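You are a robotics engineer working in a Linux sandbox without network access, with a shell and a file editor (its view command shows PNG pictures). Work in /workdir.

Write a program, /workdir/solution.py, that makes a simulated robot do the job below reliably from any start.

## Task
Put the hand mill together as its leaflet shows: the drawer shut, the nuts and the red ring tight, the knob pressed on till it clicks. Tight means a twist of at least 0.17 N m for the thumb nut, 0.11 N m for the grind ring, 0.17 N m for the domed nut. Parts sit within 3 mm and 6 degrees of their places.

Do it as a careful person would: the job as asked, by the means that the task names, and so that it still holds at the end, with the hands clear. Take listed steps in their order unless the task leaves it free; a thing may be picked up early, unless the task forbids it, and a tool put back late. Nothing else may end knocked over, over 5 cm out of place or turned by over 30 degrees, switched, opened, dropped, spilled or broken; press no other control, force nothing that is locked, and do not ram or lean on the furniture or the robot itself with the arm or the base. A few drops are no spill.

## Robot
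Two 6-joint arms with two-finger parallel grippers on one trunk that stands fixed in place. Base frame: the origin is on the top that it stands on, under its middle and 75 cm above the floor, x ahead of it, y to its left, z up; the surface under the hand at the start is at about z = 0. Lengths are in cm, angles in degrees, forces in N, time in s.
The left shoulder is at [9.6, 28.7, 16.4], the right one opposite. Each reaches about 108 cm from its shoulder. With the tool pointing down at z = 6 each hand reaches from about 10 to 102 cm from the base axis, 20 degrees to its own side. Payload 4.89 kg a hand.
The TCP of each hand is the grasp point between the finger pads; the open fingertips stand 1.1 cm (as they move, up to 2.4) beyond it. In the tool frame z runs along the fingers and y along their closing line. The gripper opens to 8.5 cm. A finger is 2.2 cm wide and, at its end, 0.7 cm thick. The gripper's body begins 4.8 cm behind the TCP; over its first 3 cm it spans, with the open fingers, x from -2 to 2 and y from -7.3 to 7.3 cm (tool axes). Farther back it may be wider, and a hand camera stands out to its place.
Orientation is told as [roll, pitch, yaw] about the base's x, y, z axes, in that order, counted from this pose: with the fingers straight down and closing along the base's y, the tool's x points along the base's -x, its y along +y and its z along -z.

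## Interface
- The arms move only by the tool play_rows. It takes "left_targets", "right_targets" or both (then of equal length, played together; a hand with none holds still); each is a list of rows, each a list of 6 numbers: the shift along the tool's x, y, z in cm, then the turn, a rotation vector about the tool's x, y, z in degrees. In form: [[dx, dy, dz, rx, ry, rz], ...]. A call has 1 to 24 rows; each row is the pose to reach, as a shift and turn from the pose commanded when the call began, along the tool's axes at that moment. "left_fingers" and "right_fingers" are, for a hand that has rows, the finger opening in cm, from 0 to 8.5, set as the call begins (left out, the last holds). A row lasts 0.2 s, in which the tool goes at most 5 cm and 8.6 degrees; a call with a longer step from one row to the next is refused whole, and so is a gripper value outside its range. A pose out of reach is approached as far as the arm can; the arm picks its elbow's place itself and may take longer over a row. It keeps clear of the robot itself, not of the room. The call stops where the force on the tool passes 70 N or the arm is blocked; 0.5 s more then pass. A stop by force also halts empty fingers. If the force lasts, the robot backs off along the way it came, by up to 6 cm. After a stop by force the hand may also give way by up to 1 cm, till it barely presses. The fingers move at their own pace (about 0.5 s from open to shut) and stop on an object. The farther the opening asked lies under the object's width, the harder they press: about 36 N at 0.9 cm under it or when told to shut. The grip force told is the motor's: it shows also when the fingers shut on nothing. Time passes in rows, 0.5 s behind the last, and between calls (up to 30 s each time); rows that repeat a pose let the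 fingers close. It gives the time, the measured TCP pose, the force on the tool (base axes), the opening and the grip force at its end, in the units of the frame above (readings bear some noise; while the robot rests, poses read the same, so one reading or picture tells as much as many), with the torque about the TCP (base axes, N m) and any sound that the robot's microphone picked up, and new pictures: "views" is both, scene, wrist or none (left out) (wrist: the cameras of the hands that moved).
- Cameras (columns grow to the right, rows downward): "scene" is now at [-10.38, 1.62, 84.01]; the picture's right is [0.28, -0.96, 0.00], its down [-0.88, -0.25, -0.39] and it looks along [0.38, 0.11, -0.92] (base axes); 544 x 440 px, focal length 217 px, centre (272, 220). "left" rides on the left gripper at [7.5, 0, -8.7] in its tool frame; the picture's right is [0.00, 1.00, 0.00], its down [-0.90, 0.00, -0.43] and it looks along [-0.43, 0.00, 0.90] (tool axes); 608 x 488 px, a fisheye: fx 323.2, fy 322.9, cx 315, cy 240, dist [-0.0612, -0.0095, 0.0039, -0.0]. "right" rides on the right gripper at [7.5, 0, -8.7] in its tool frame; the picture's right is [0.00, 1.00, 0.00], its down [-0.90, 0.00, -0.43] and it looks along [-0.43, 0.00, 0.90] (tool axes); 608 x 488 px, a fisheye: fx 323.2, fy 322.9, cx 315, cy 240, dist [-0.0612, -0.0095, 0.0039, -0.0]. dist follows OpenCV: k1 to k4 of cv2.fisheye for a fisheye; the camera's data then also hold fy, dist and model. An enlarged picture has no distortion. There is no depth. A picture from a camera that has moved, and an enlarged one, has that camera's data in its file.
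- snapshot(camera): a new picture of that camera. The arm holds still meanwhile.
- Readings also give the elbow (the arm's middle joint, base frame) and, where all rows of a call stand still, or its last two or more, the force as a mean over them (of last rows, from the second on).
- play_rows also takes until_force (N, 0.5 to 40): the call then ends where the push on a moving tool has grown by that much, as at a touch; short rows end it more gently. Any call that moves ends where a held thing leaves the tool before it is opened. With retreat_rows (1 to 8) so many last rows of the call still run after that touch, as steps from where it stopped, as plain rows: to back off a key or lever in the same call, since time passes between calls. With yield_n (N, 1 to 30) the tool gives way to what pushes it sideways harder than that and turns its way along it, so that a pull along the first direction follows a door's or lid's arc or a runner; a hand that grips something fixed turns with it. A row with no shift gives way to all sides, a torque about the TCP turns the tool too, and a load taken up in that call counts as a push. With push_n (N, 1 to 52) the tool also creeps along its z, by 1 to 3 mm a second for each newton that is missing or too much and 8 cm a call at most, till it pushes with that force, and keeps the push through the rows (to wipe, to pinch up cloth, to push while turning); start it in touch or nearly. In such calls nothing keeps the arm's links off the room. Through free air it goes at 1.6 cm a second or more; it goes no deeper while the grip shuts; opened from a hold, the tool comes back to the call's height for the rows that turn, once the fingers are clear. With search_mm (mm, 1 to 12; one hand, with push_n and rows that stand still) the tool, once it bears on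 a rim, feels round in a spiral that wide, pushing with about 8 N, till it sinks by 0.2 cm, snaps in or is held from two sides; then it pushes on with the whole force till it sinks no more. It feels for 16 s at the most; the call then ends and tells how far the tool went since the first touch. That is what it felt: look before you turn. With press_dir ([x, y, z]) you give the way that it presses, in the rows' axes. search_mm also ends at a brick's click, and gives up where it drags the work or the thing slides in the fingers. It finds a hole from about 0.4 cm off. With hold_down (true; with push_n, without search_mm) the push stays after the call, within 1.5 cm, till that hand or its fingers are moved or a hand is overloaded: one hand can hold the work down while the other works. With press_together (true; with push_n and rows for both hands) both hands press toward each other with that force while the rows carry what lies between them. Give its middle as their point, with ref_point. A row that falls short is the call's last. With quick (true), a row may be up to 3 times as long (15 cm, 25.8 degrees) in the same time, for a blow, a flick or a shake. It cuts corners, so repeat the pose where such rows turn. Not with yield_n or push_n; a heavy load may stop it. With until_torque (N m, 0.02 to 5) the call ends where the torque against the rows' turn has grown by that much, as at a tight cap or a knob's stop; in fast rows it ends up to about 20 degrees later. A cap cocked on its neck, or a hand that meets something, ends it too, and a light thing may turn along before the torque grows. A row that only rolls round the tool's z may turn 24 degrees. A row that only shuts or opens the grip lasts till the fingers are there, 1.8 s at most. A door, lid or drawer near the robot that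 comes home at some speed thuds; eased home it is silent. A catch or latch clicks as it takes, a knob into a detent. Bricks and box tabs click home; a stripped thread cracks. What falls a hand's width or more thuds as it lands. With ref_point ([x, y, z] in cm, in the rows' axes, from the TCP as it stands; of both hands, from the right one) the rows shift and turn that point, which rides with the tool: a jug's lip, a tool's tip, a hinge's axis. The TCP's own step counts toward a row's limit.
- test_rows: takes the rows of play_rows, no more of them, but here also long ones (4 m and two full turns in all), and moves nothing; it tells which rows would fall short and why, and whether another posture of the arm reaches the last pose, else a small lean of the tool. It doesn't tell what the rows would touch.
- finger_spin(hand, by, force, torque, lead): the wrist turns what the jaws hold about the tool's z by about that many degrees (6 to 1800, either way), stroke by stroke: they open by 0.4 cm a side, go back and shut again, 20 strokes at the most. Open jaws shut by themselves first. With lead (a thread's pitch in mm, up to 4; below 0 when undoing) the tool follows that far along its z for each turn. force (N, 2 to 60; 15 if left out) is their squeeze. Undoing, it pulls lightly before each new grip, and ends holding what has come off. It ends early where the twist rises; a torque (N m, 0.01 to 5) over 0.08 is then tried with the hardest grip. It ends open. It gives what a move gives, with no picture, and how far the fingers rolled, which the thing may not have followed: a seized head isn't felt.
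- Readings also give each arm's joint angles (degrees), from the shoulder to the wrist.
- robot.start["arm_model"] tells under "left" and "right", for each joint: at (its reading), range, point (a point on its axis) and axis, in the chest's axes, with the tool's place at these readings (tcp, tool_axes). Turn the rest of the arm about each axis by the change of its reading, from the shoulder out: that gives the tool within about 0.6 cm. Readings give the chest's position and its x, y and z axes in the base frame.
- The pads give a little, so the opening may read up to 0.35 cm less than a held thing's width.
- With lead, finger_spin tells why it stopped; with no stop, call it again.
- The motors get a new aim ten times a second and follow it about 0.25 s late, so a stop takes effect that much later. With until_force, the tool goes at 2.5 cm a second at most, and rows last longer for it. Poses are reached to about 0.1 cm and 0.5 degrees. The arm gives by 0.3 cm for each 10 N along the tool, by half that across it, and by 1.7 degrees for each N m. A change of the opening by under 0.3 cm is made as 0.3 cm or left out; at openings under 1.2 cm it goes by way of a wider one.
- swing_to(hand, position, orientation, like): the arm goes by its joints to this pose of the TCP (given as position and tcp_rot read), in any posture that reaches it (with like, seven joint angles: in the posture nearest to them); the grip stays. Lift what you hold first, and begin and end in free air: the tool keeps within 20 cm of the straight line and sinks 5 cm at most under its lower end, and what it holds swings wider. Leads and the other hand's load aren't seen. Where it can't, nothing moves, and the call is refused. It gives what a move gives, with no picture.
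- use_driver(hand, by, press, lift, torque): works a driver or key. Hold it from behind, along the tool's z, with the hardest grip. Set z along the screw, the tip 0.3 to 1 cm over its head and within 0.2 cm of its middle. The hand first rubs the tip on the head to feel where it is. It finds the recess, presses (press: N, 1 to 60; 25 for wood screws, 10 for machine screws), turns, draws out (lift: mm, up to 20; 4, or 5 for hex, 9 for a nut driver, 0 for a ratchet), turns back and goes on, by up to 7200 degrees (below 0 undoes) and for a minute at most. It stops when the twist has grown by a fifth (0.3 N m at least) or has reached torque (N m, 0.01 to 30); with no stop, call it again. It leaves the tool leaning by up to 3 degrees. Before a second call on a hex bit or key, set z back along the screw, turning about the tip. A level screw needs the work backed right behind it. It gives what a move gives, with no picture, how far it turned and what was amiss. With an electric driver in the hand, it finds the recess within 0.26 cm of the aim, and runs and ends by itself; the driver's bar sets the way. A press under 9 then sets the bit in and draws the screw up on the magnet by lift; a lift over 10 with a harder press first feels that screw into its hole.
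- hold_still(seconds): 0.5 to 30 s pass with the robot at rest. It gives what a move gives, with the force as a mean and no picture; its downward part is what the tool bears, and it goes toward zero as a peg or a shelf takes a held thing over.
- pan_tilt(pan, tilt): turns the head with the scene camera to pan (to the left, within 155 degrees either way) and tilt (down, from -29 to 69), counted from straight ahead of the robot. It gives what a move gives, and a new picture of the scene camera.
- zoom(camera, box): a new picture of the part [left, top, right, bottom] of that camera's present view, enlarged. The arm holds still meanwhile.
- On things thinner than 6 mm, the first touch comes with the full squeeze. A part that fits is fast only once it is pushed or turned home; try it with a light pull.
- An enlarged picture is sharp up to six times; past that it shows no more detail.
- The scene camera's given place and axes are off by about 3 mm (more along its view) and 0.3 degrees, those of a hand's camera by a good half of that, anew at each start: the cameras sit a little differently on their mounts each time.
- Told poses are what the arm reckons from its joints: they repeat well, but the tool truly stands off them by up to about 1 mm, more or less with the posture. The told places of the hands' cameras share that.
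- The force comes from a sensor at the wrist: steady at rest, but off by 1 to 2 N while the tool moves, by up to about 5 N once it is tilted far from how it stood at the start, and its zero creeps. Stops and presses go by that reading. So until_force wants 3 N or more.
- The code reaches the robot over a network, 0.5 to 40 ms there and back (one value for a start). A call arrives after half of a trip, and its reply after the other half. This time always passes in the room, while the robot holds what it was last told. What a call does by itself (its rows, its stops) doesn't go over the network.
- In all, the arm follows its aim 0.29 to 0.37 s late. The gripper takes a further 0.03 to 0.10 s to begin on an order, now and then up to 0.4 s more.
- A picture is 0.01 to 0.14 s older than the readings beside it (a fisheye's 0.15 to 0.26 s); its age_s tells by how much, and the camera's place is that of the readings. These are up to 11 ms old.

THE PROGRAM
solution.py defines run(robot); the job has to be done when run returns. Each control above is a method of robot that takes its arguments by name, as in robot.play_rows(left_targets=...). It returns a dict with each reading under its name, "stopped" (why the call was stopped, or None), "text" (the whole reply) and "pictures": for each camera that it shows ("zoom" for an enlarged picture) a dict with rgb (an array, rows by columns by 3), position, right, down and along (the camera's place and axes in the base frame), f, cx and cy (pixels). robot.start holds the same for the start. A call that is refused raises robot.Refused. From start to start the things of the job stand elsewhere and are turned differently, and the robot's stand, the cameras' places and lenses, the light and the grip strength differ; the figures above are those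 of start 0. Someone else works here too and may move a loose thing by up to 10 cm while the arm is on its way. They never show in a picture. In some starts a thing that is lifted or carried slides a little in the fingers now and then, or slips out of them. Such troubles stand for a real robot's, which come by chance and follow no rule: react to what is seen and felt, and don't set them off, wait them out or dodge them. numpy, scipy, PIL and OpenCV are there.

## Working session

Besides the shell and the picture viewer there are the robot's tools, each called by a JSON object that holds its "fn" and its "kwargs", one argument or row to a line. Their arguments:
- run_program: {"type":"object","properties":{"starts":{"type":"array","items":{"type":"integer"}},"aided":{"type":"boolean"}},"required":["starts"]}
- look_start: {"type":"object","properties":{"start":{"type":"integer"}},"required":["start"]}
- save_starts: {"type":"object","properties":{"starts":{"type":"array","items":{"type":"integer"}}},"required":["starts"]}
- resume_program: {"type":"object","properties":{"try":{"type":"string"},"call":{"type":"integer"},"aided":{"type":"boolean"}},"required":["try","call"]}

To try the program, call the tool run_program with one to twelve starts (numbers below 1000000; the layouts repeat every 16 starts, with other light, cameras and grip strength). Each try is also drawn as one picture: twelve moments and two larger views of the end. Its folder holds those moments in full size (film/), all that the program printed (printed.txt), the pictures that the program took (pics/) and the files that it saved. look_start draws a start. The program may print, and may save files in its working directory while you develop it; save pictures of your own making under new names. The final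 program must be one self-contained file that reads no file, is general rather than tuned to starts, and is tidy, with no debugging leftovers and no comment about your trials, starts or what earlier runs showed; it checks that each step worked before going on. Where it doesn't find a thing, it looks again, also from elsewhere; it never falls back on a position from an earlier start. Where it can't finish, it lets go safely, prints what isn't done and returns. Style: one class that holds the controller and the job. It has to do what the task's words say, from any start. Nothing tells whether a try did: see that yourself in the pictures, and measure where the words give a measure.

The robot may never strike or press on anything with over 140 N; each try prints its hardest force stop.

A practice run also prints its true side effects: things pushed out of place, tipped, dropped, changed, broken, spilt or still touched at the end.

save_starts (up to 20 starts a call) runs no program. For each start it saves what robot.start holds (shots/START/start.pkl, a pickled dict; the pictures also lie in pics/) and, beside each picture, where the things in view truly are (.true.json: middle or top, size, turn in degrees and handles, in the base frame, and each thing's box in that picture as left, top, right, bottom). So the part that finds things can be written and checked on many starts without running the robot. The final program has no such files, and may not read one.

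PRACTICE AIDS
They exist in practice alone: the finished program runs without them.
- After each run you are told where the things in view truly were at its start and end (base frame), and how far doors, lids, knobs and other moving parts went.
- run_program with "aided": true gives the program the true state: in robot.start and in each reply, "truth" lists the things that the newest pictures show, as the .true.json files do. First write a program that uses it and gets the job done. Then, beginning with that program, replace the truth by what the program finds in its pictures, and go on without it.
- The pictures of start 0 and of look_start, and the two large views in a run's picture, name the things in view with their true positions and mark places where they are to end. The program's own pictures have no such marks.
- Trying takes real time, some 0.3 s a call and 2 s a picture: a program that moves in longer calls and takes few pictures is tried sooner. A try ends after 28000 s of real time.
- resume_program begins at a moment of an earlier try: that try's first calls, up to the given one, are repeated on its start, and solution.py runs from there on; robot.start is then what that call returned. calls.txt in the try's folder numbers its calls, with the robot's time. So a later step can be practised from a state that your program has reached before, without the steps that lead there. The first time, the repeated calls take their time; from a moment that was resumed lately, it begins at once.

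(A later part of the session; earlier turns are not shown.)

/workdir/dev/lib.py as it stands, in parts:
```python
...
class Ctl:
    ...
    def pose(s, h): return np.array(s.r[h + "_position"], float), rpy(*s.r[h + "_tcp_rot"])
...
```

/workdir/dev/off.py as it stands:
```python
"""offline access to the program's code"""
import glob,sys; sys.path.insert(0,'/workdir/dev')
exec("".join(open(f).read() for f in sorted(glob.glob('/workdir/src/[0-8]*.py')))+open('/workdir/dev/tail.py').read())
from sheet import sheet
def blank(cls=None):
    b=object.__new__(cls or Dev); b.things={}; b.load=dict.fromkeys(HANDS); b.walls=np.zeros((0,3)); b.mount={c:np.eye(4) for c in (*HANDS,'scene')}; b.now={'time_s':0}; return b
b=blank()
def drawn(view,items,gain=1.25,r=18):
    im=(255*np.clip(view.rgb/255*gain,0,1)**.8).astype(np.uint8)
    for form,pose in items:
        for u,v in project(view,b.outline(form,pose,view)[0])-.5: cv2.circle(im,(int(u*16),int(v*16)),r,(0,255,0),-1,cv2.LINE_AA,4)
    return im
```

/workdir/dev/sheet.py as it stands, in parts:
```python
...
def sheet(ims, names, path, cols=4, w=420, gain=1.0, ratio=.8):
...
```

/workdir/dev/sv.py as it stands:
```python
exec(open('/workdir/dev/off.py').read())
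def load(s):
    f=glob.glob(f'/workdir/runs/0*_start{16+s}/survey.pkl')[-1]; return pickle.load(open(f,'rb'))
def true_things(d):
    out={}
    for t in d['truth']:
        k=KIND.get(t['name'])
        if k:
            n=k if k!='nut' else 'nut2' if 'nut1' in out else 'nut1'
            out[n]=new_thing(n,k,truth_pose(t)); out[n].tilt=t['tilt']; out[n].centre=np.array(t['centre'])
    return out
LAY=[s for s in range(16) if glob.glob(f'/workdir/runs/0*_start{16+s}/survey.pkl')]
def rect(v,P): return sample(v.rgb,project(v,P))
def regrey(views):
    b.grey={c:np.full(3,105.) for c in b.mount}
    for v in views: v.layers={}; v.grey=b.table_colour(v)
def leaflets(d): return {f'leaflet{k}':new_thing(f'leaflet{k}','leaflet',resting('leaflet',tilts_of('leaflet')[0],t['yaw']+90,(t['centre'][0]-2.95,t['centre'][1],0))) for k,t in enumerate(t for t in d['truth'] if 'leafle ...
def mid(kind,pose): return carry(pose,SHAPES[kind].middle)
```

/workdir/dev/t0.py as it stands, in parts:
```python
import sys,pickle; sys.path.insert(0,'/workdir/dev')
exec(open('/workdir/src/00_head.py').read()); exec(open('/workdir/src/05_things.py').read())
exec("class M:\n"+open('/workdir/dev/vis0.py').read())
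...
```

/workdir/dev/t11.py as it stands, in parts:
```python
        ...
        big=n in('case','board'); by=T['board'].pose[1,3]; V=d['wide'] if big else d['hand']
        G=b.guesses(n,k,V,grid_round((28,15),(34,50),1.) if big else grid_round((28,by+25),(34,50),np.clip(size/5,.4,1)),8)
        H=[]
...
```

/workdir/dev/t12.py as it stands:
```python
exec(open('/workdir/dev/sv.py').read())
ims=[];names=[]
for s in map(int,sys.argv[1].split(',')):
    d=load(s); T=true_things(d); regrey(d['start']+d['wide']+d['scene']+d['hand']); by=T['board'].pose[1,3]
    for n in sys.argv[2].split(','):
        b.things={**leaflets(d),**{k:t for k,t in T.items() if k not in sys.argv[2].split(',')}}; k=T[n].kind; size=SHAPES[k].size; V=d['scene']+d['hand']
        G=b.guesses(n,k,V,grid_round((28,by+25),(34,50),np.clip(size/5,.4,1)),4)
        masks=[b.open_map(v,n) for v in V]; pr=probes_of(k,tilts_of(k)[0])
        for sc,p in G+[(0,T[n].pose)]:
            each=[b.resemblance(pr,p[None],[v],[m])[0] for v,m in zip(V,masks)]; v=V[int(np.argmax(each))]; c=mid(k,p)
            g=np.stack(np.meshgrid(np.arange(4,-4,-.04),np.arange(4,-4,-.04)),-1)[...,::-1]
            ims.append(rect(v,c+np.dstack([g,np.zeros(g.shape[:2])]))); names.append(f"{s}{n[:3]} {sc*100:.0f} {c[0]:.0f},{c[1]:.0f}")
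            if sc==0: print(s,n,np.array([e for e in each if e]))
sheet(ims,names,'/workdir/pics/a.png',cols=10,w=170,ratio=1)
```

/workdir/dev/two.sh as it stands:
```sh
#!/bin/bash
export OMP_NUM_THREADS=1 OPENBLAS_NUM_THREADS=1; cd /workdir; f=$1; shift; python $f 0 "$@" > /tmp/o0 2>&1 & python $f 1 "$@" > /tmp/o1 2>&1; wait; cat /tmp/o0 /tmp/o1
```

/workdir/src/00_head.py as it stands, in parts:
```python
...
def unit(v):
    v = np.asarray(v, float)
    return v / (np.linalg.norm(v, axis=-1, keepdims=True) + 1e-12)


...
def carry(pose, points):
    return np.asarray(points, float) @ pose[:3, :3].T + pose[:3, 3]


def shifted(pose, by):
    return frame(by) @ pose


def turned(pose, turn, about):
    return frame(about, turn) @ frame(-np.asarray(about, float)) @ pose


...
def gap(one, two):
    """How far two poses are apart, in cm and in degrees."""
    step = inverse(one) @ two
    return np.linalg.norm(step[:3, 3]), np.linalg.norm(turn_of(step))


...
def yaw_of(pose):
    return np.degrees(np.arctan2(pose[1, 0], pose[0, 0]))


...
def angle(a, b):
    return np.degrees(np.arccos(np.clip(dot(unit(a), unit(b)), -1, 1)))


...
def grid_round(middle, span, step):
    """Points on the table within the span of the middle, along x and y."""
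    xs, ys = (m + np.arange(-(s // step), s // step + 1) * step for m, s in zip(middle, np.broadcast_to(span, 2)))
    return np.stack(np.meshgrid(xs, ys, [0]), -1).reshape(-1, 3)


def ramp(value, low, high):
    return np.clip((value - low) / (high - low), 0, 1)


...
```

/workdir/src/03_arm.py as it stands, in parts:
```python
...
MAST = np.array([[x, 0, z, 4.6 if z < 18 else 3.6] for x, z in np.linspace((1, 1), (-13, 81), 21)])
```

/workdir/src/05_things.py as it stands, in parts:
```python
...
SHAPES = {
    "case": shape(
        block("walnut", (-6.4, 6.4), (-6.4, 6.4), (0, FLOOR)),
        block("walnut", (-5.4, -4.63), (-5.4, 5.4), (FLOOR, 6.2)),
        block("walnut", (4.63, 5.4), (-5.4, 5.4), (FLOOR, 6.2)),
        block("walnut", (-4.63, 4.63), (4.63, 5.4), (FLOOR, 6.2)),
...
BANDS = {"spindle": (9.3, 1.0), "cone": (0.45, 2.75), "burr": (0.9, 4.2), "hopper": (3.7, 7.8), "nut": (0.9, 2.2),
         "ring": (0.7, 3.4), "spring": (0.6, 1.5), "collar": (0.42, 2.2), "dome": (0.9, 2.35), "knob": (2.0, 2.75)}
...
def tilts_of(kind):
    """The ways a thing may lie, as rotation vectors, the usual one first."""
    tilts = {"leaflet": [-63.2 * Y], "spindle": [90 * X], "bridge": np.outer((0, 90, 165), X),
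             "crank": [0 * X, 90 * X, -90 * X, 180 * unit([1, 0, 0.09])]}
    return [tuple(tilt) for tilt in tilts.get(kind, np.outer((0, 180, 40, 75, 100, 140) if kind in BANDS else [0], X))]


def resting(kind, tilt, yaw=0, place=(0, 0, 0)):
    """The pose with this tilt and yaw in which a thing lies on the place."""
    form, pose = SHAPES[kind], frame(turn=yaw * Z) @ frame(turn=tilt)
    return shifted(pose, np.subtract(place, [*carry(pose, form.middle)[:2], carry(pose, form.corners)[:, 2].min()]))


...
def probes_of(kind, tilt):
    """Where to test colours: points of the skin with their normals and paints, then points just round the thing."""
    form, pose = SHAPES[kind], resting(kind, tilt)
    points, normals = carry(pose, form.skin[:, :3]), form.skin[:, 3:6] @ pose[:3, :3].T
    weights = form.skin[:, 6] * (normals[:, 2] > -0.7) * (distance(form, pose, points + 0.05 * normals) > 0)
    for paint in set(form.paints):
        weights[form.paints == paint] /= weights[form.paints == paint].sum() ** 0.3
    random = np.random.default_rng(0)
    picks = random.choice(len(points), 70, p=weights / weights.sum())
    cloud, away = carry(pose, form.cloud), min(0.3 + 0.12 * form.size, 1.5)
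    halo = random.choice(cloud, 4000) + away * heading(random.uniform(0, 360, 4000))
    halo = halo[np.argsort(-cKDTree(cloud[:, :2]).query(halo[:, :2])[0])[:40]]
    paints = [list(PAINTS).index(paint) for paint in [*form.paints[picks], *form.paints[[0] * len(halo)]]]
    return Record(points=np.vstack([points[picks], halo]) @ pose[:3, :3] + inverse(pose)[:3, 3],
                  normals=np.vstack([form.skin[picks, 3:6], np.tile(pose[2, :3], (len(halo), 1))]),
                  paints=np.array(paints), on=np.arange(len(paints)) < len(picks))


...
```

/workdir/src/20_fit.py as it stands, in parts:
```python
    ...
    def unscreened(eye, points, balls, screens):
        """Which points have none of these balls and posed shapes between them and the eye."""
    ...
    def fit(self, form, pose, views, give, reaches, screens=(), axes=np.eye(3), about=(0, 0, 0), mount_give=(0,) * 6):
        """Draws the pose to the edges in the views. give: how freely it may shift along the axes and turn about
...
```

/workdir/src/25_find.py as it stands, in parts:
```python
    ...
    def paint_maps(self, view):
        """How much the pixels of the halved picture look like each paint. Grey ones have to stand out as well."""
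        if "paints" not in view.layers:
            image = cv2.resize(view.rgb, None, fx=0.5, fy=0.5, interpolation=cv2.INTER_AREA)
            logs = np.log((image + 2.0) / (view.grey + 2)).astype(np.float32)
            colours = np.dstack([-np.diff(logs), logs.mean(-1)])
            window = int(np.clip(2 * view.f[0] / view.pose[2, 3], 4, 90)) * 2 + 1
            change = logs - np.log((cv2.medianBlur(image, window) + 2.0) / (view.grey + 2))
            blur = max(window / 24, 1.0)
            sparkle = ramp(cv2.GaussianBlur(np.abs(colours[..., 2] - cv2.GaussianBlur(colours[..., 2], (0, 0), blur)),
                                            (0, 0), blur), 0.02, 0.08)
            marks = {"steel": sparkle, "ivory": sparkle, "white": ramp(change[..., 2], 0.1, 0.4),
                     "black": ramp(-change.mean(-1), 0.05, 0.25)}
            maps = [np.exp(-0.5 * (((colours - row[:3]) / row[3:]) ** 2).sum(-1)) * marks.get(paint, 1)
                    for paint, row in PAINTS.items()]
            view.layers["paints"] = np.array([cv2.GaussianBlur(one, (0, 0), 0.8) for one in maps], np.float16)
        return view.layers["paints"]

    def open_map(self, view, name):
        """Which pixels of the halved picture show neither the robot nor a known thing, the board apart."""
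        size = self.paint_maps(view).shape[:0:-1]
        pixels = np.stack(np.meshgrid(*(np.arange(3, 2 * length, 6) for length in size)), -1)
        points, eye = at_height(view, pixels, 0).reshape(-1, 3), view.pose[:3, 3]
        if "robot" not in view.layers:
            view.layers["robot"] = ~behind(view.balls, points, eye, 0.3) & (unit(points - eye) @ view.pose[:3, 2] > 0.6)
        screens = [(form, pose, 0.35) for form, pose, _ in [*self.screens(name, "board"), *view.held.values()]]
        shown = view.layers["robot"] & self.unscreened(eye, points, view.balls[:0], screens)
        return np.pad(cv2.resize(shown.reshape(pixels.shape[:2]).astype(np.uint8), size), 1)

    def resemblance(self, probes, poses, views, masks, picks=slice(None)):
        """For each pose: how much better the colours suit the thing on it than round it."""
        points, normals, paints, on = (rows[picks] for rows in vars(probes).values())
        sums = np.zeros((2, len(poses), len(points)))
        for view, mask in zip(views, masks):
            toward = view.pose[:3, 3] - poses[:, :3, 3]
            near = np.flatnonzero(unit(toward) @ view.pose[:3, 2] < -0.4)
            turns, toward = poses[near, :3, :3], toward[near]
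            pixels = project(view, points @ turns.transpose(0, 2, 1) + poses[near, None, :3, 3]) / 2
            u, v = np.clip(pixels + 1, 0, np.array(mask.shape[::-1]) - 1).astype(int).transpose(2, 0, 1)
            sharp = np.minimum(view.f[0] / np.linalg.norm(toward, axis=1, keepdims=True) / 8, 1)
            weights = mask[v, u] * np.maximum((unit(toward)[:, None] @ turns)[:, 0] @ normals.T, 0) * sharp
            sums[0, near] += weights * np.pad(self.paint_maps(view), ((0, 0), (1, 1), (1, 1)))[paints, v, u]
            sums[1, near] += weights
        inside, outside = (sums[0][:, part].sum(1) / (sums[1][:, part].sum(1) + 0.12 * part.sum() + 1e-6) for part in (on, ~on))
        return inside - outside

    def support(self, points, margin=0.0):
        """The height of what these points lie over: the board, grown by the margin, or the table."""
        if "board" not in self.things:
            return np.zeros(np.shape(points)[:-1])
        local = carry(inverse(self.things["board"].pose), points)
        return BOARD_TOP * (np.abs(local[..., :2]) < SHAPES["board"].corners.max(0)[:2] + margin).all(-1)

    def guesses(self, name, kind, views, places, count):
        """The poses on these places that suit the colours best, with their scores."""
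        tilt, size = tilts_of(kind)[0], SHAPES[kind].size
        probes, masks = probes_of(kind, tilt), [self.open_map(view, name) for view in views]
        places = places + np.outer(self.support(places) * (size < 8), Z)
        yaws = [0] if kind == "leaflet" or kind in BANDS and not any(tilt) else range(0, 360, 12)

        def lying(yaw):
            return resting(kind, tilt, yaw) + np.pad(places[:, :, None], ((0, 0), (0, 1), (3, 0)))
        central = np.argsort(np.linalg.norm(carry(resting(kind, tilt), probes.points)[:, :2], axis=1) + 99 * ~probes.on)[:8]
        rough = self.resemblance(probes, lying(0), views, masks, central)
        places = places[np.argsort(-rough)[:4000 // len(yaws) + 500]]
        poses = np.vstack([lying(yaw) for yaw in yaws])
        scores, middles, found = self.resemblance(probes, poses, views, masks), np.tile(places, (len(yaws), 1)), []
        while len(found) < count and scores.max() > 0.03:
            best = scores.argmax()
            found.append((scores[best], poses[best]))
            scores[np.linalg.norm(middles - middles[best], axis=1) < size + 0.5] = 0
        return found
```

View /workdir/pics/a.png

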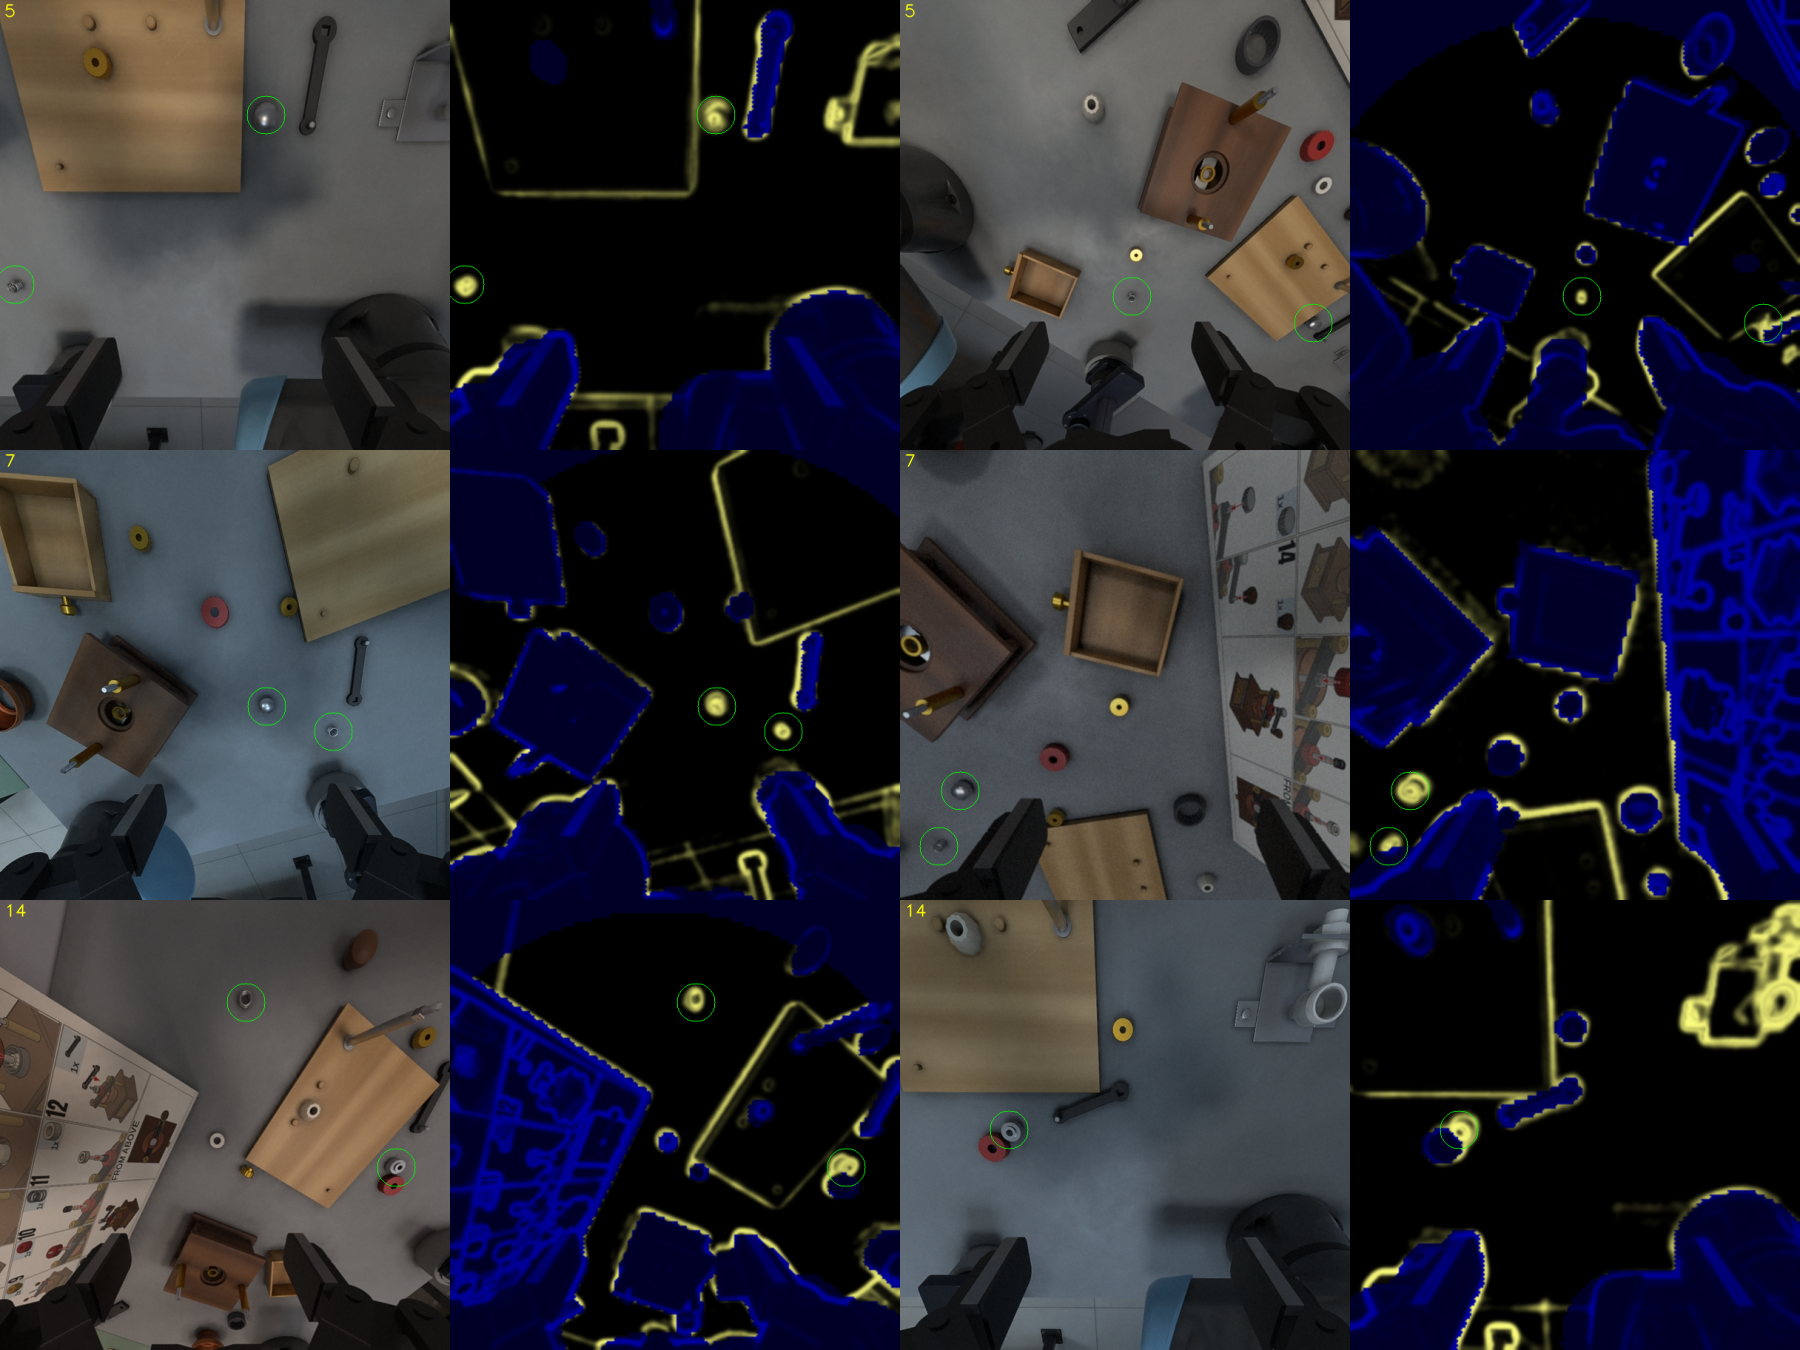

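```bash
cd /workdir; python - <<'EOF'
s=open('src/25_find.py').read()
a=s.index('            blur = max('); e=s.index('            marks =')
s=s[:a]+'''            sparkle = ramp(np.sqrt(np.abs(cv2.cornerMinEigenVal(colours[..., 2], max(window // 9, 3)))) * window, 0.4, 1.6)
'''+s[e:]
s=s.replace("(form, pose, 0.35) for","(form, pose, 0.5) for").replace("0.12 * part.sum()","0.2 * part.sum()")
open('src/25_find.py','w').write(s)
s=open('src/05_things.py').read()
s=s.replace('min(0.3 + 0.12 * form.size, 1.5)','min(0.9 + 0.06 * form.size, 1.5)')
open('src/05_things.py','w').write(s)
s=open('dev/t11.py').read()
s=s.replace("G=b.guesses(n,k","n=n if k!='nut' or n not in b.things else 'nut1'\n        G=b.guesses(n,k")
open('dev/t11.py','w').write(s)
EOF
dev/two.sh dev/t11.py
```

```text
L0 cas:31/0 boa:46/12 dra:40/12 hop:41/0 rin:50/0 bri:59/30 cra:62/32 bur:41/22 kno:49/0 nut:48/0 nut:43/0 col:36/11 con:43/13 dom^:18/17 spr:43/22 12s
L2 cas:29/0 boa:47/14 dra:33/16 e1.6 hop:36/6 rin:37/0 bri:61/26 cra:54/27 bur^:35/19 kno:38/12 nut^:51/0 nut:45/0 col:47/13 con:37/9 dom^:39/25 spr:42/27 11s
L4 cas:37/9 boa:58/14 dra^:40/12 e1.9 hop:41/5 rin:36/0 bri^^^:44/18 cra:53/24 bur:39/21 kno:27/0 nut^:46/0 nut:40/0 col:47/16 con:39/18 dom:43/19 spr^^:31/20 11s
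L6 cas:38/7 boa:56/13 dra:36/12 e1.7 hop:40/7 rin:50/0 bri:64/23 cra:54/26 bur^:30/15 kno:43/0 nut:49/0 nut:46/0 col:48/12 con:44/10 dom^:32/29 spr:29/23 12s
L8 cas:31/0 boa:38/5 dra:36/9 hop:34/7 rin:50/0 bri:64/19 cra:61/30 bur:45/15 kno:37/0 nut:39/0 nut:34/0 col:47/26 con:31/18 dom^^:49/34 spr:39/37 11s
L10 cas:35/0 boa:50/15 dra:42/10 hop:40/0 rin:57/0 bri:56/21 cra:50/21 bur:33/16 kno:20/0 nut:41/0 nut:33/0 col:44/20 con:22/16 dom^:32/32 spr:39/28 12s
L13 cas:35/0 boa:42/4 dra^:29/9 e1.6 hop:32/0 rin:60/0 bri:60/18 cra:54/26 bur:44/19 kno:47/0 nut:43/0 nut:35/0 col:47/23 con:49/20 dom^:55/27 spr!^^:25/26 11s
L15 cas:31/16 boa:45/12 dra:28/10 e1.6 hop:41/0 rin:43/0 bri:42/21 cra:54/27 bur:38/15 kno:38/0 nut:38/0 nut:32/9 col:45/21 con:48/19 dom:41/30 spring:MISS(7.9) 11s
L1 cas:36/10 boa:55/14 dra:37/11 hop:24/5 rin:31/0 bri^:47/25 cra:65/27 bur:37/13 kno:29/0 nut:26/5 nut:20/8 col:31/21 con:35/16 dom!!^:23/31 e0.9 spring:MISS(5.3) 12s
L3 cas:31/7 boa:44/15 dra:33/11 e1.5 hop:37/8 rin:47/0 bri:52/23 cra:54/19 bur^:34/15 kno:45/0 nut^:39/0 nut:37/0 col:42/27 con:33/18 dom:34/32 spr:35/25 12s
L5 cas:36/0 boa:54/16 dra^^:33/9 hop:29/4 rin:47/0 bri:55/21 cra:56/33 bur:43/14 kno:45/0 nut:32/0 nut:23/2 col:38/14 con:39/11 dom!^^:22/28 e1.1 spr:35/23 11s
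L7 cas:21/9 boa:42/15 dra:45/15 hop:34/0 rin:63/0 bri:56/18 cra:48/38 bur^:32/16 kno:39/0 nut^:47/0 nut:45/0 col:54/12 con:36/12 dom^:25/24 spring:MISS(14.5) 12s
L9 cas:32/0 boa:39/11 dra:39/14 hop:32/0 rin:33/0 bri:60/23 cra:53/27 bur^:36/18 kno:38/0 nut:51/0 nut:43/0 col:39/25 con:39/18 dom^:46/35 spr:46/15 12s
L11 cas:20/6 boa:51/16 dra:20/12 e1.1 hop:40/0 rin:51/0 bri:59/25 cra:59/33 bur:43/21 kno:51/0 nut^:35/0 nut:33/0 col:45/15 con:42/12 dome:MISS(22.0) spr:41/23 11s
L14 cas:21/6 boa:46/9 dra^:40/13 hop:36/7 rin:41/0 bri:60/25 cra:58/20 bur^:36/19 kno:49/0 nut:40/0 nut:23/6 col:41/22 con:32/12 dom!^^:22/22 spr^:32/24 11s
```

```bash
cd /workdir; sed -i "s/V=d\['scene'\]+d\['hand'\]/V=d['hand']/" dev/t12.py; python dev/t12.py 15,1,7,11,5 dome,spring
```

```text
15 dome [0.46 0.1  0.27]
15 spring [-0.03  0.02]
1 dome [ 0.01  0.33  0.08 -0.06]
1 spring [-0.08  0.16]
7 dome [-0.06  0.04 -0.01  0.32]
7 spring [-0.02 -0.04  0.16]
11 dome [ 0.05 -0.33  0.09  0.25]
11 spring [0.08 0.12]
5 dome [ 0.24  0.1  -0.01  0.09]
5 spring [0.17 0.19]
```

View /workdir/pics/a.png

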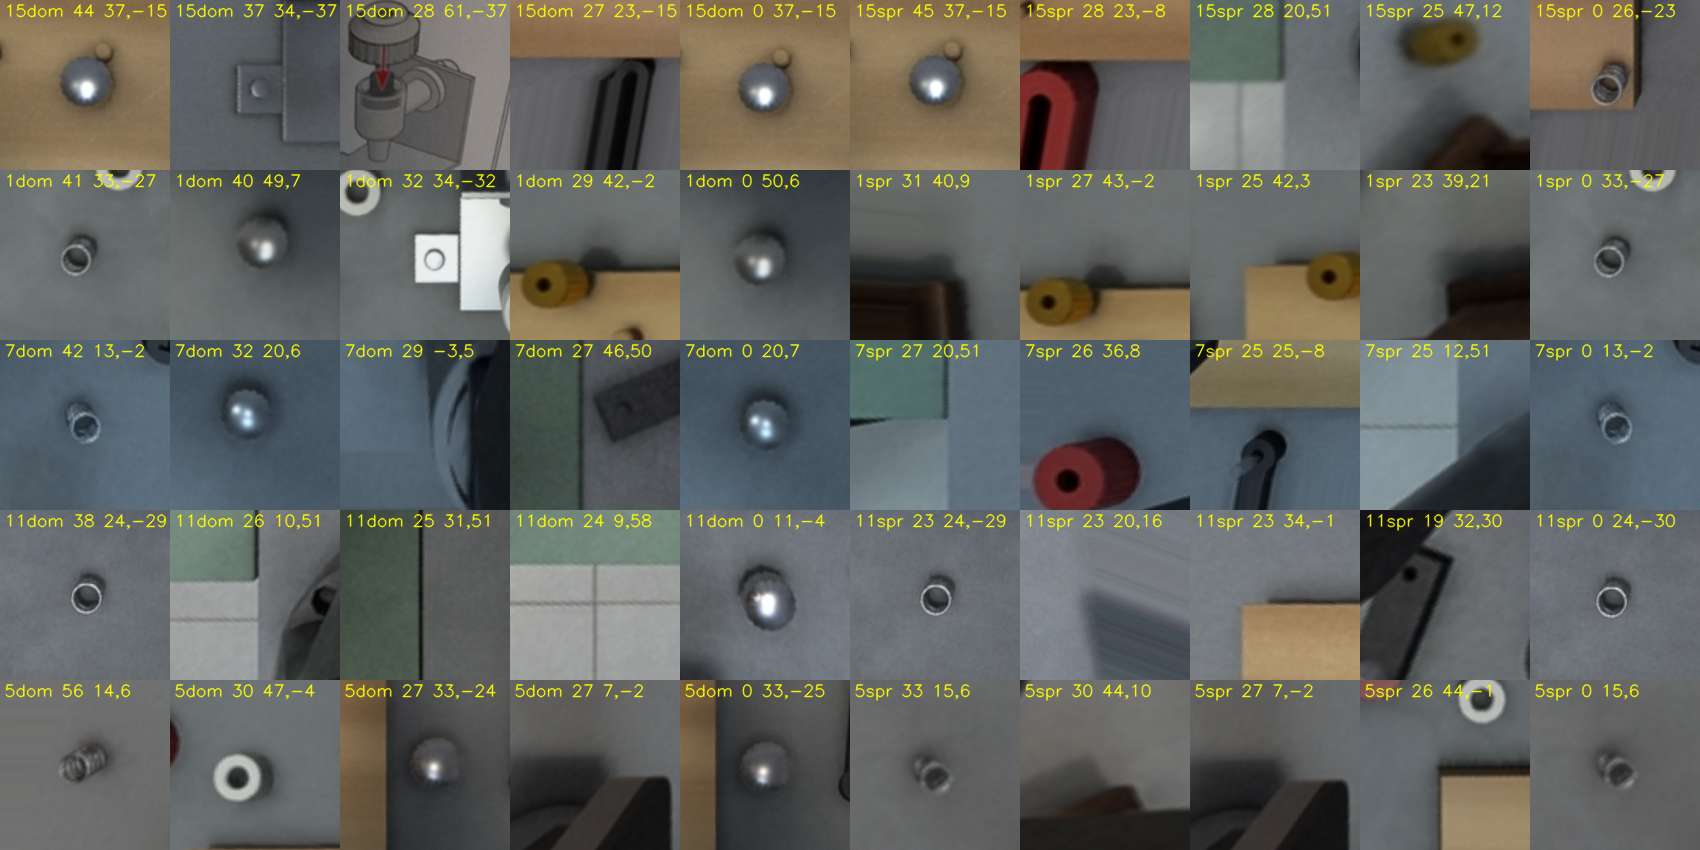

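```bash
cd /workdir; python - <<'EOF'
s=open('src/25_find.py').read()
a=s.index('            sparkle = ramp('); e=s.index('            marks =')
s=s[:a]+'''            fine = cv2.GaussianBlur(np.log(view.rgb.mean(-1, dtype=np.float32) + 2), (0, 0), max(window / 70, 0.7))
            specks = cv2.morphologyEx(fine, cv2.MORPH_TOPHAT, np.ones((int(window / P[0]) * 2 + 1,) * 2))
            specks = cv2.GaussianBlur(np.clip(specks - P[1], 0, 0.4), (0, 0), window / P[2])[::2, ::2]
            sparkle = ramp(specks, 0, P[3])
'''+s[e:]
s=s.replace("np.maximum((unit(toward)[:, None] @ turns)[:, 0] @ normals.T, 0)","ramp((unit(toward)[:, None] @ turns)[:, 0] @ normals.T, -0.1, 0.3)")
open('src/25_find.py','w').write(s)
EOF
cat > dev/t14.py <<'EOF'
exec(open('/workdir/dev/sv.py').read())
D={s:load(s) for s in LAY}
for P in [(6,.05,14,.08),(6,.1,14,.06),(10,.05,14,.06),(6,.1,20,.06),(10,.1,14,.04),(4,.1,14,.1)][int(sys.argv[1])::2]:
  res={n:[] for n in ('dome','spring','cone')}
  for s in LAY:
    d=D[s]; T=true_things(d); regrey(d['start']+d['wide']+d['scene']+d['hand']); by=T['board'].pose[1,3]
    for n in res:
        b.things={**leaflets(d),**{k:t for k,t in T.items() if k!=n and (n!='cone' or k not in res)}}
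        G=b.guesses(n,n,d['hand'],grid_round((28,by+25),(34,50),.4),8)
        e=[np.linalg.norm(mid(n,p)[:2]-T[n].centre[:2])<1.6 for _,p in G]
        res[n].append(f"{max([g[0] for g,o in zip(G,e) if o],default=0)*100:.0f}/{max([g[0] for g,o in zip(G,e) if not o],default=0)*100:.0f}")
  print(P); [print('  ',n,*r,flush=True) for n,r in res.items()]
EOF
dev/two.sh dev/t14.py
```

```text
(6, 0.05, 14, 0.08)
   dome 34/38 41/48 44/33 34/62 33/33 37/39 33/40 52/45 34/62 41/61 42/53 34/40 35/64 58/26 0/58
   spring 29/32 30/35 44/26 32/48 40/31 37/36 33/39 40/43 40/52 49/44 40/45 40/34 37/48 50/32 37/49
   cone 35/31 32/26 34/18 27/28 35/25 36/35 39/28 38/33 39/22 24/30 28/33 35/31 37/27 23/21 43/28
(10, 0.05, 14, 0.06)
   dome 30/31 36/35 38/28 25/44 25/33 29/30 23/31 37/30 27/42 26/41 34/43 31/26 25/46 62/25 0/44
   spring 31/31 30/39 48/22 34/49 44/29 42/38 36/38 44/40 43/46 51/48 41/47 41/32 42/54 53/27 40/49
   cone 24/14 23/12 22/13 20/29 27/25 26/17 32/18 26/15 19/17 17/12 18/23 26/17 24/21 19/21 33/22
(10, 0.1, 14, 0.04)
   dome 31/33 37/35 39/28 24/44 25/34 28/31 22/33 38/32 26/38 26/40 35/41 32/27 25/43 63/28 0/42
   spring 31/33 32/40 49/23 35/49 45/29 43/38 36/34 44/40 43/45 52/49 41/46 43/32 43/52 53/28 40/49
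   cone 23/14 21/13 21/14 19/28 27/25 26/16 32/16 24/15 19/15 17/11 17/22 25/15 24/18 20/22 32/20
(6, 0.1, 14, 0.06)
   dome 37/37 42/51 44/31 34/60 31/34 35/40 32/40 53/44 34/61 39/61 42/53 38/41 34/64 59/25 0/56
   spring 30/34 31/38 44/27 32/49 41/33 36/37 32/40 39/44 39/52 49/44 40/46 41/37 36/49 50/32 38/50
   cone 34/31 31/23 32/13 26/29 35/25 34/33 39/25 37/26 34/21 23/29 26/30 35/31 35/27 22/21 42/27
(6, 0.1, 20, 0.06)
   dome 32/37 38/48 38/31 32/59 28/32 33/38 29/39 46/43 31/61 35/60 36/53 35/39 0/64 59/24 0/53
   spring 28/35 27/38 41/26 0/54 39/30 33/38 30/42 37/44 36/57 47/51 39/50 39/38 36/54 49/31 39/52
   cone 32/31 30/23 30/13 24/28 34/25 31/32 36/25 36/28 33/20 23/28 26/31 33/30 32/25 20/21 41/26
(4, 0.1, 14, 0.1)
   dome 36/43 38/48 45/34 37/61 33/33 38/41 0/43 50/50 40/60 40/60 39/52 37/33 38/64 58/37 35/54
   spring 0/36 25/45 34/26 0/52 31/36 25/34 0/36 30/48 0/53 44/48 37/48 35/38 0/50 42/47 36/50
   cone 33/37 31/28 42/12 26/34 35/25 34/33 36/27 37/31 46/22 24/24 32/33 33/31 48/33 28/23 41/34
```

```bash
cd /workdir; sed -i "1a P=(6,.05,14,.08)" dev/t12.py; sed -i 's/G+\[(0,T\[n\].pose)\]/G/; s/if sc==0:.*//; s/np.clip(size\/5,.4,1)),4)/np.clip(size\/5,.4,1)),5)/' dev/t12.py; python dev/t12.py 3,8,9,10,13,15,7,14,0,6 spring
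```

```text
(no output)
```

View /workdir/pics/a.png

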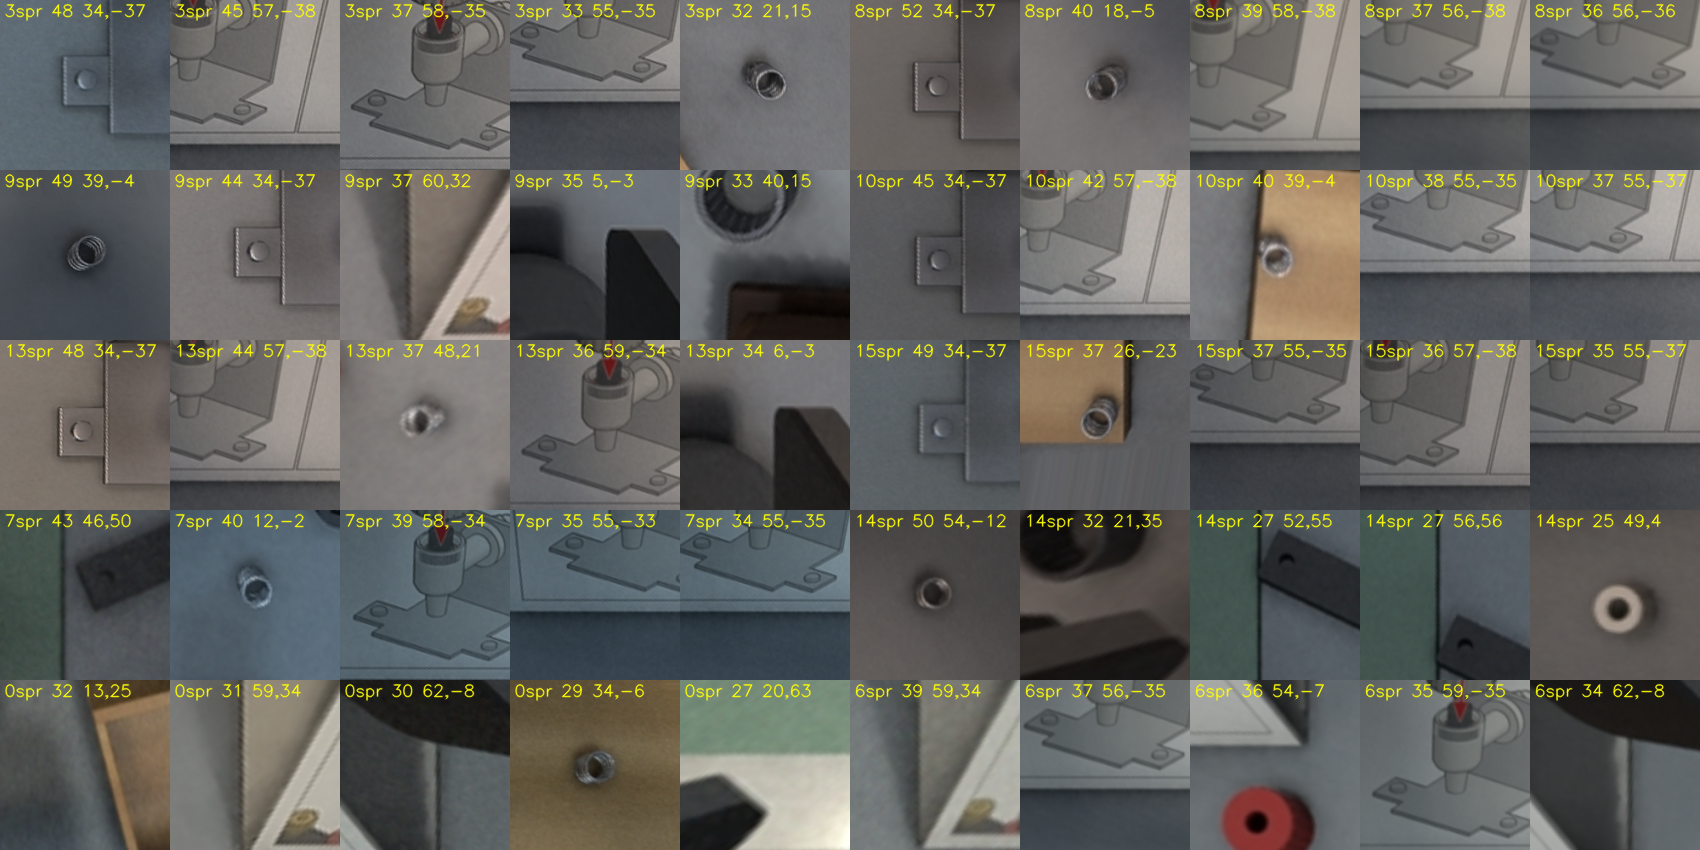

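```bash
cd /workdir; python - <<'EOF'
s=open('src/25_find.py').read()
s=s.replace("int(window / P[0]) * 2 + 1","window // 6 * 2 + 1").replace("specks - P[1]","specks - 0.05").replace("window / P[2]","window / 14")
s=s.replace("            sparkle = ramp(specks, 0, P[3])\n","").replace('"steel": sparkle, "ivory": sparkle,','"steel": ramp(specks, 0, 0.08), "ivory": ramp(specks, 0, 0.08),')
s=s.replace('''        places = places + np.outer(self.support(places) * (size < 8), Z)
''','''        places = places + np.outer(self.support(places) * (size < 8), Z)
        places = places[self.unscreened(1000 * Z, places + 0.5 * Z, MAST[:1], self.screens(name))]
''')
s+='''
    def settle(self, name, kind, views, pose, reaches, loose=False):
        """Fits a thing that lies level, or any way if loose. Returns its pose and how well that explains the views."""
        form, screens = SHAPES[kind], self.screens(name)
        spin = 0 if kind in BANDS and not loose else 8
        give = (0.6, 0.6, 0.3, 12, 12, spin) if loose else (0.6, 0.6, 0.02, 0.1, 0.1, spin)
        pose, share = self.fit(form, pose, views, give, reaches, screens, about=form.middle)
        return Record(pose=pose, score=share, loose=loose)

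    def recognise(self, name, kind, views, guess):
        """How the thing near the guess lies, from close views."""
        form, found = SHAPES[kind], []
        place = carry(guess, form.middle)
        for _, guess in self.guesses(name, kind, views, grid_round(place[:2], 1.5, 0.15), 1) if form.size < 2.9 else []:
            place = carry(guess, form.middle)
        heights = {float(self.support(place, margin)) for margin in (-1.2, 0.6)}
        for tilt in tilts_of(kind):
            loose = np.linalg.norm(tilt) % 180 > 1 or kind == "crank" and any(tilt)
            yaws = range(0, 360, 45 if loose else 360) if kind in BANDS else yaw_of(guess) + np.arange(0, 360, 90)
            for height, yaw in itertools.product(heights, yaws):
                found.append(self.settle(name, kind, views, resting(kind, tilt, yaw, (*place[:2], height)),
                                         (0.5, 0.35, 0.25, 0.15, 0.1, 0.07), loose))
                found[-1].tilt = tilt
        return sorted(found, key=lambda one: -one.score)
'''
open('src/25_find.py','w').write(s)
EOF
cat >> dev/sv.py <<'EOF'
def load_close(s):
    d=pickle.load(open(glob.glob(f'/workdir/runs/0*_start{32+s}/close.pkl')[-1],'rb')); d['truth']=json.load(open(f'/workdir/dev/truth/{s}.json'))
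    regrey(d['start'])
    for vs in d['close'].values():
        for v in vs: v.layers={}; v.grey=b.grey[v.camera]
    return d
CLOSE=[3,4,6,8,10,12,14,15]
EOF
cat > dev/t15.py <<'EOF'
exec(open('/workdir/dev/sv.py').read())
rng=np.random.default_rng(1); ims=[];names=[]
for s in CLOSE[int(sys.argv[1])::2]:
    d=load_close(s); T=true_things(d); b.things={**leaflets(d),**T}; out=[f"L{s}"]; t0=time.time()
    for n,V in d['close'].items():
        if n in('spindle',): continue
        k=T[n].kind; g=shifted(turned(T[n].pose,rng.normal(0,5)*Z,T[n].centre),rng.normal(0,.4,3)*[1,1,0])
        F=b.recognise(n,k,V,g); f=F[0]; tl=lambda f:angle(f.pose[:3,2],Z)
        lv=[x for x in F if not x.loose]; ls=[x for x in F if x.loose and gap(x.pose,f.pose)[0]>-1 and angle(x.pose[:3,2],(lv[0] if T[n].tilt%180<3 else f).pose[:3,2])>15]
        e=np.linalg.norm(mid(k,(lv[0] if T[n].tilt%180<3 else f).pose)[:2]-T[n].centre[:2])
        out.append(f"{n[:3]}{'' if T[n].tilt<3 else '<%d>'%T[n].tilt}:{'U' if tl(lv[0])<90 else 'I'}{lv[0].score*100:.0f}/{max([x.score for x in lv[1:] if gap(x.pose,lv[0].pose)[1]>20 and (k!='bridge' or abs(gap(x.pose,lv[0].pose)[1]-180)>20)],default=0)*100:.0f}"+(f"/{ls[0].score*100:.0f}" if ls else "")+(f"[{f.score*100:.0f}@{tl(f):.0f}]" if T[n].tilt%180>3 or tl(f)%180>8 and tl(f)<172 else "")+(f" e{e:.2f}" if e>.2 else ""))
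        if T[n].tilt>3: ims+=[drawn(v,[(T[n].form,f.pose)]) for v in V]; names+=[f"{s}{n}"]*2
    print(*out,f"{time.time()-t0:.0f}s",flush=True)
sheet(ims,names,f'/workdir/pics/a{sys.argv[1]}.png',cols=5,w=360,ratio=1)
EOF
dev/two.sh dev/t15.py; python -c "
import cv2,numpy as np
cv2.imwrite('/workdir/pics/a.png',np.vstack([cv2.imread(f'/workdir/pics/a{k}.png') for k in (0,1)]))"
```

```text
L3 nut:U59/30/50 dom:U24/20/36[36@42] e0.61 col<180>:I91/90/56 rin:U71/16/35 cra:U59/37/63 nut:U63/31/39 kno:U55/15/52 con:U70/17/39 spr:I47/46/61[61@87] cas:U30/30 e0.65 dra:U64/18 bri:U50/16/50[50@168] bur:U68/49/40 hop:U72/17/36 12s
L6 col:U92/92/64 nut:U63/37/52 kno:U63/24/59[66@10] dom:U26/21/33[33@46] e0.63 rin:U82/60/36 nut:U61/35/50 con:U73/19/44 cra:U64/38/48 cas:U58/57 spr:U56/54/64[64@92] bur:U75/55/41 dra:U52/37 e0.38 bri:U84/18/44 hop:U89/17/35 12s
L10 kno<74>:U26/24/42[50@78] nut:U66/26/50 con<39>:I34/17/46[77@38] col:I92/92/58 spr:I57/56/72[72@92] dom:U63/40/46 cra:U71/34/46 nut:U61/27/48 cas:U56/54 rin:U73/54/36 dra:U78/33 bri:U16/7/42 e0.58 hop:U92/15/33 bur:U72/55/34 12s
L14 kno:U60/24/53 nut:U63/33/52 cra:U66/40/36 spr:U54/54/67[67@146] dom<180>:U32/29/41[41@47] e0.64 con:U62/21/40 rin:U72/55/44 col:U91/91/62 nut<90>:U44/39/52[54@79] e0.34 dra:U55/22 cas:U63/63 bur:U32/29/30 e0.48 hop:U94/17/32 bri:U90/17/52 12s
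L4 cra:U36/31/32 e0.46 col:U91/91/57 nut:U59/29/49 rin:U59/45/30 kno<74>:U18/17/27[29@33] e0.70 dom:U59/17/40 spr:I51/50/64[64@88] nut:U53/27/45 con:U22/19/33[33@41] e0.24 cas:U50/49 dra:U75/24 e0.24 bur:I8/7/19[19@82] e1.13 hop:U72/15/31 bri:U75/9/50 11s
L8 nut:U66/37/54 con<38>:I29/22/42[79@37] kno:U66/24/49[67@12] dom:U69/40/40 spr:U56/55/62[62@85] col:U95/94/66 cra:U61/37/42 cas:U64/64 nut:U64/36/51 rin:U64/48/51 dra:U51/23 e0.35 bur:U79/44/35 hop:U68/14/34 bri:U65/9/25 11s
L12 kno:U54/24/56[56@16] rin:U73/55/37 dom<40>:U39/24/43[65@40] nut:U57/30/46 nut:U25/15/34[34@75] e0.62 cra:U60/42/72 spr:I55/54/74[74@89] cas:U26/19 col:U90/90/47 con:U71/24/38 dra:U68/29 bur:U72/54/32 bri:U91/17/54 10s
L15 kno:U51/19/53[53@18] spr:I66/63/73[73@149] col:I90/90/59 e0.20 dom:U27/18/34[34@41] e0.40 cra:U70/31/38 con:U64/14/33 rin:U82/58/32 nut:U74/30/49 hop:U84/16/35 cas:U12/11 e0.79 nut:U67/20/48 dra:U70/30 bri:U87/9/54 bur:I28/26/37[37@139] e0.51 13s
```

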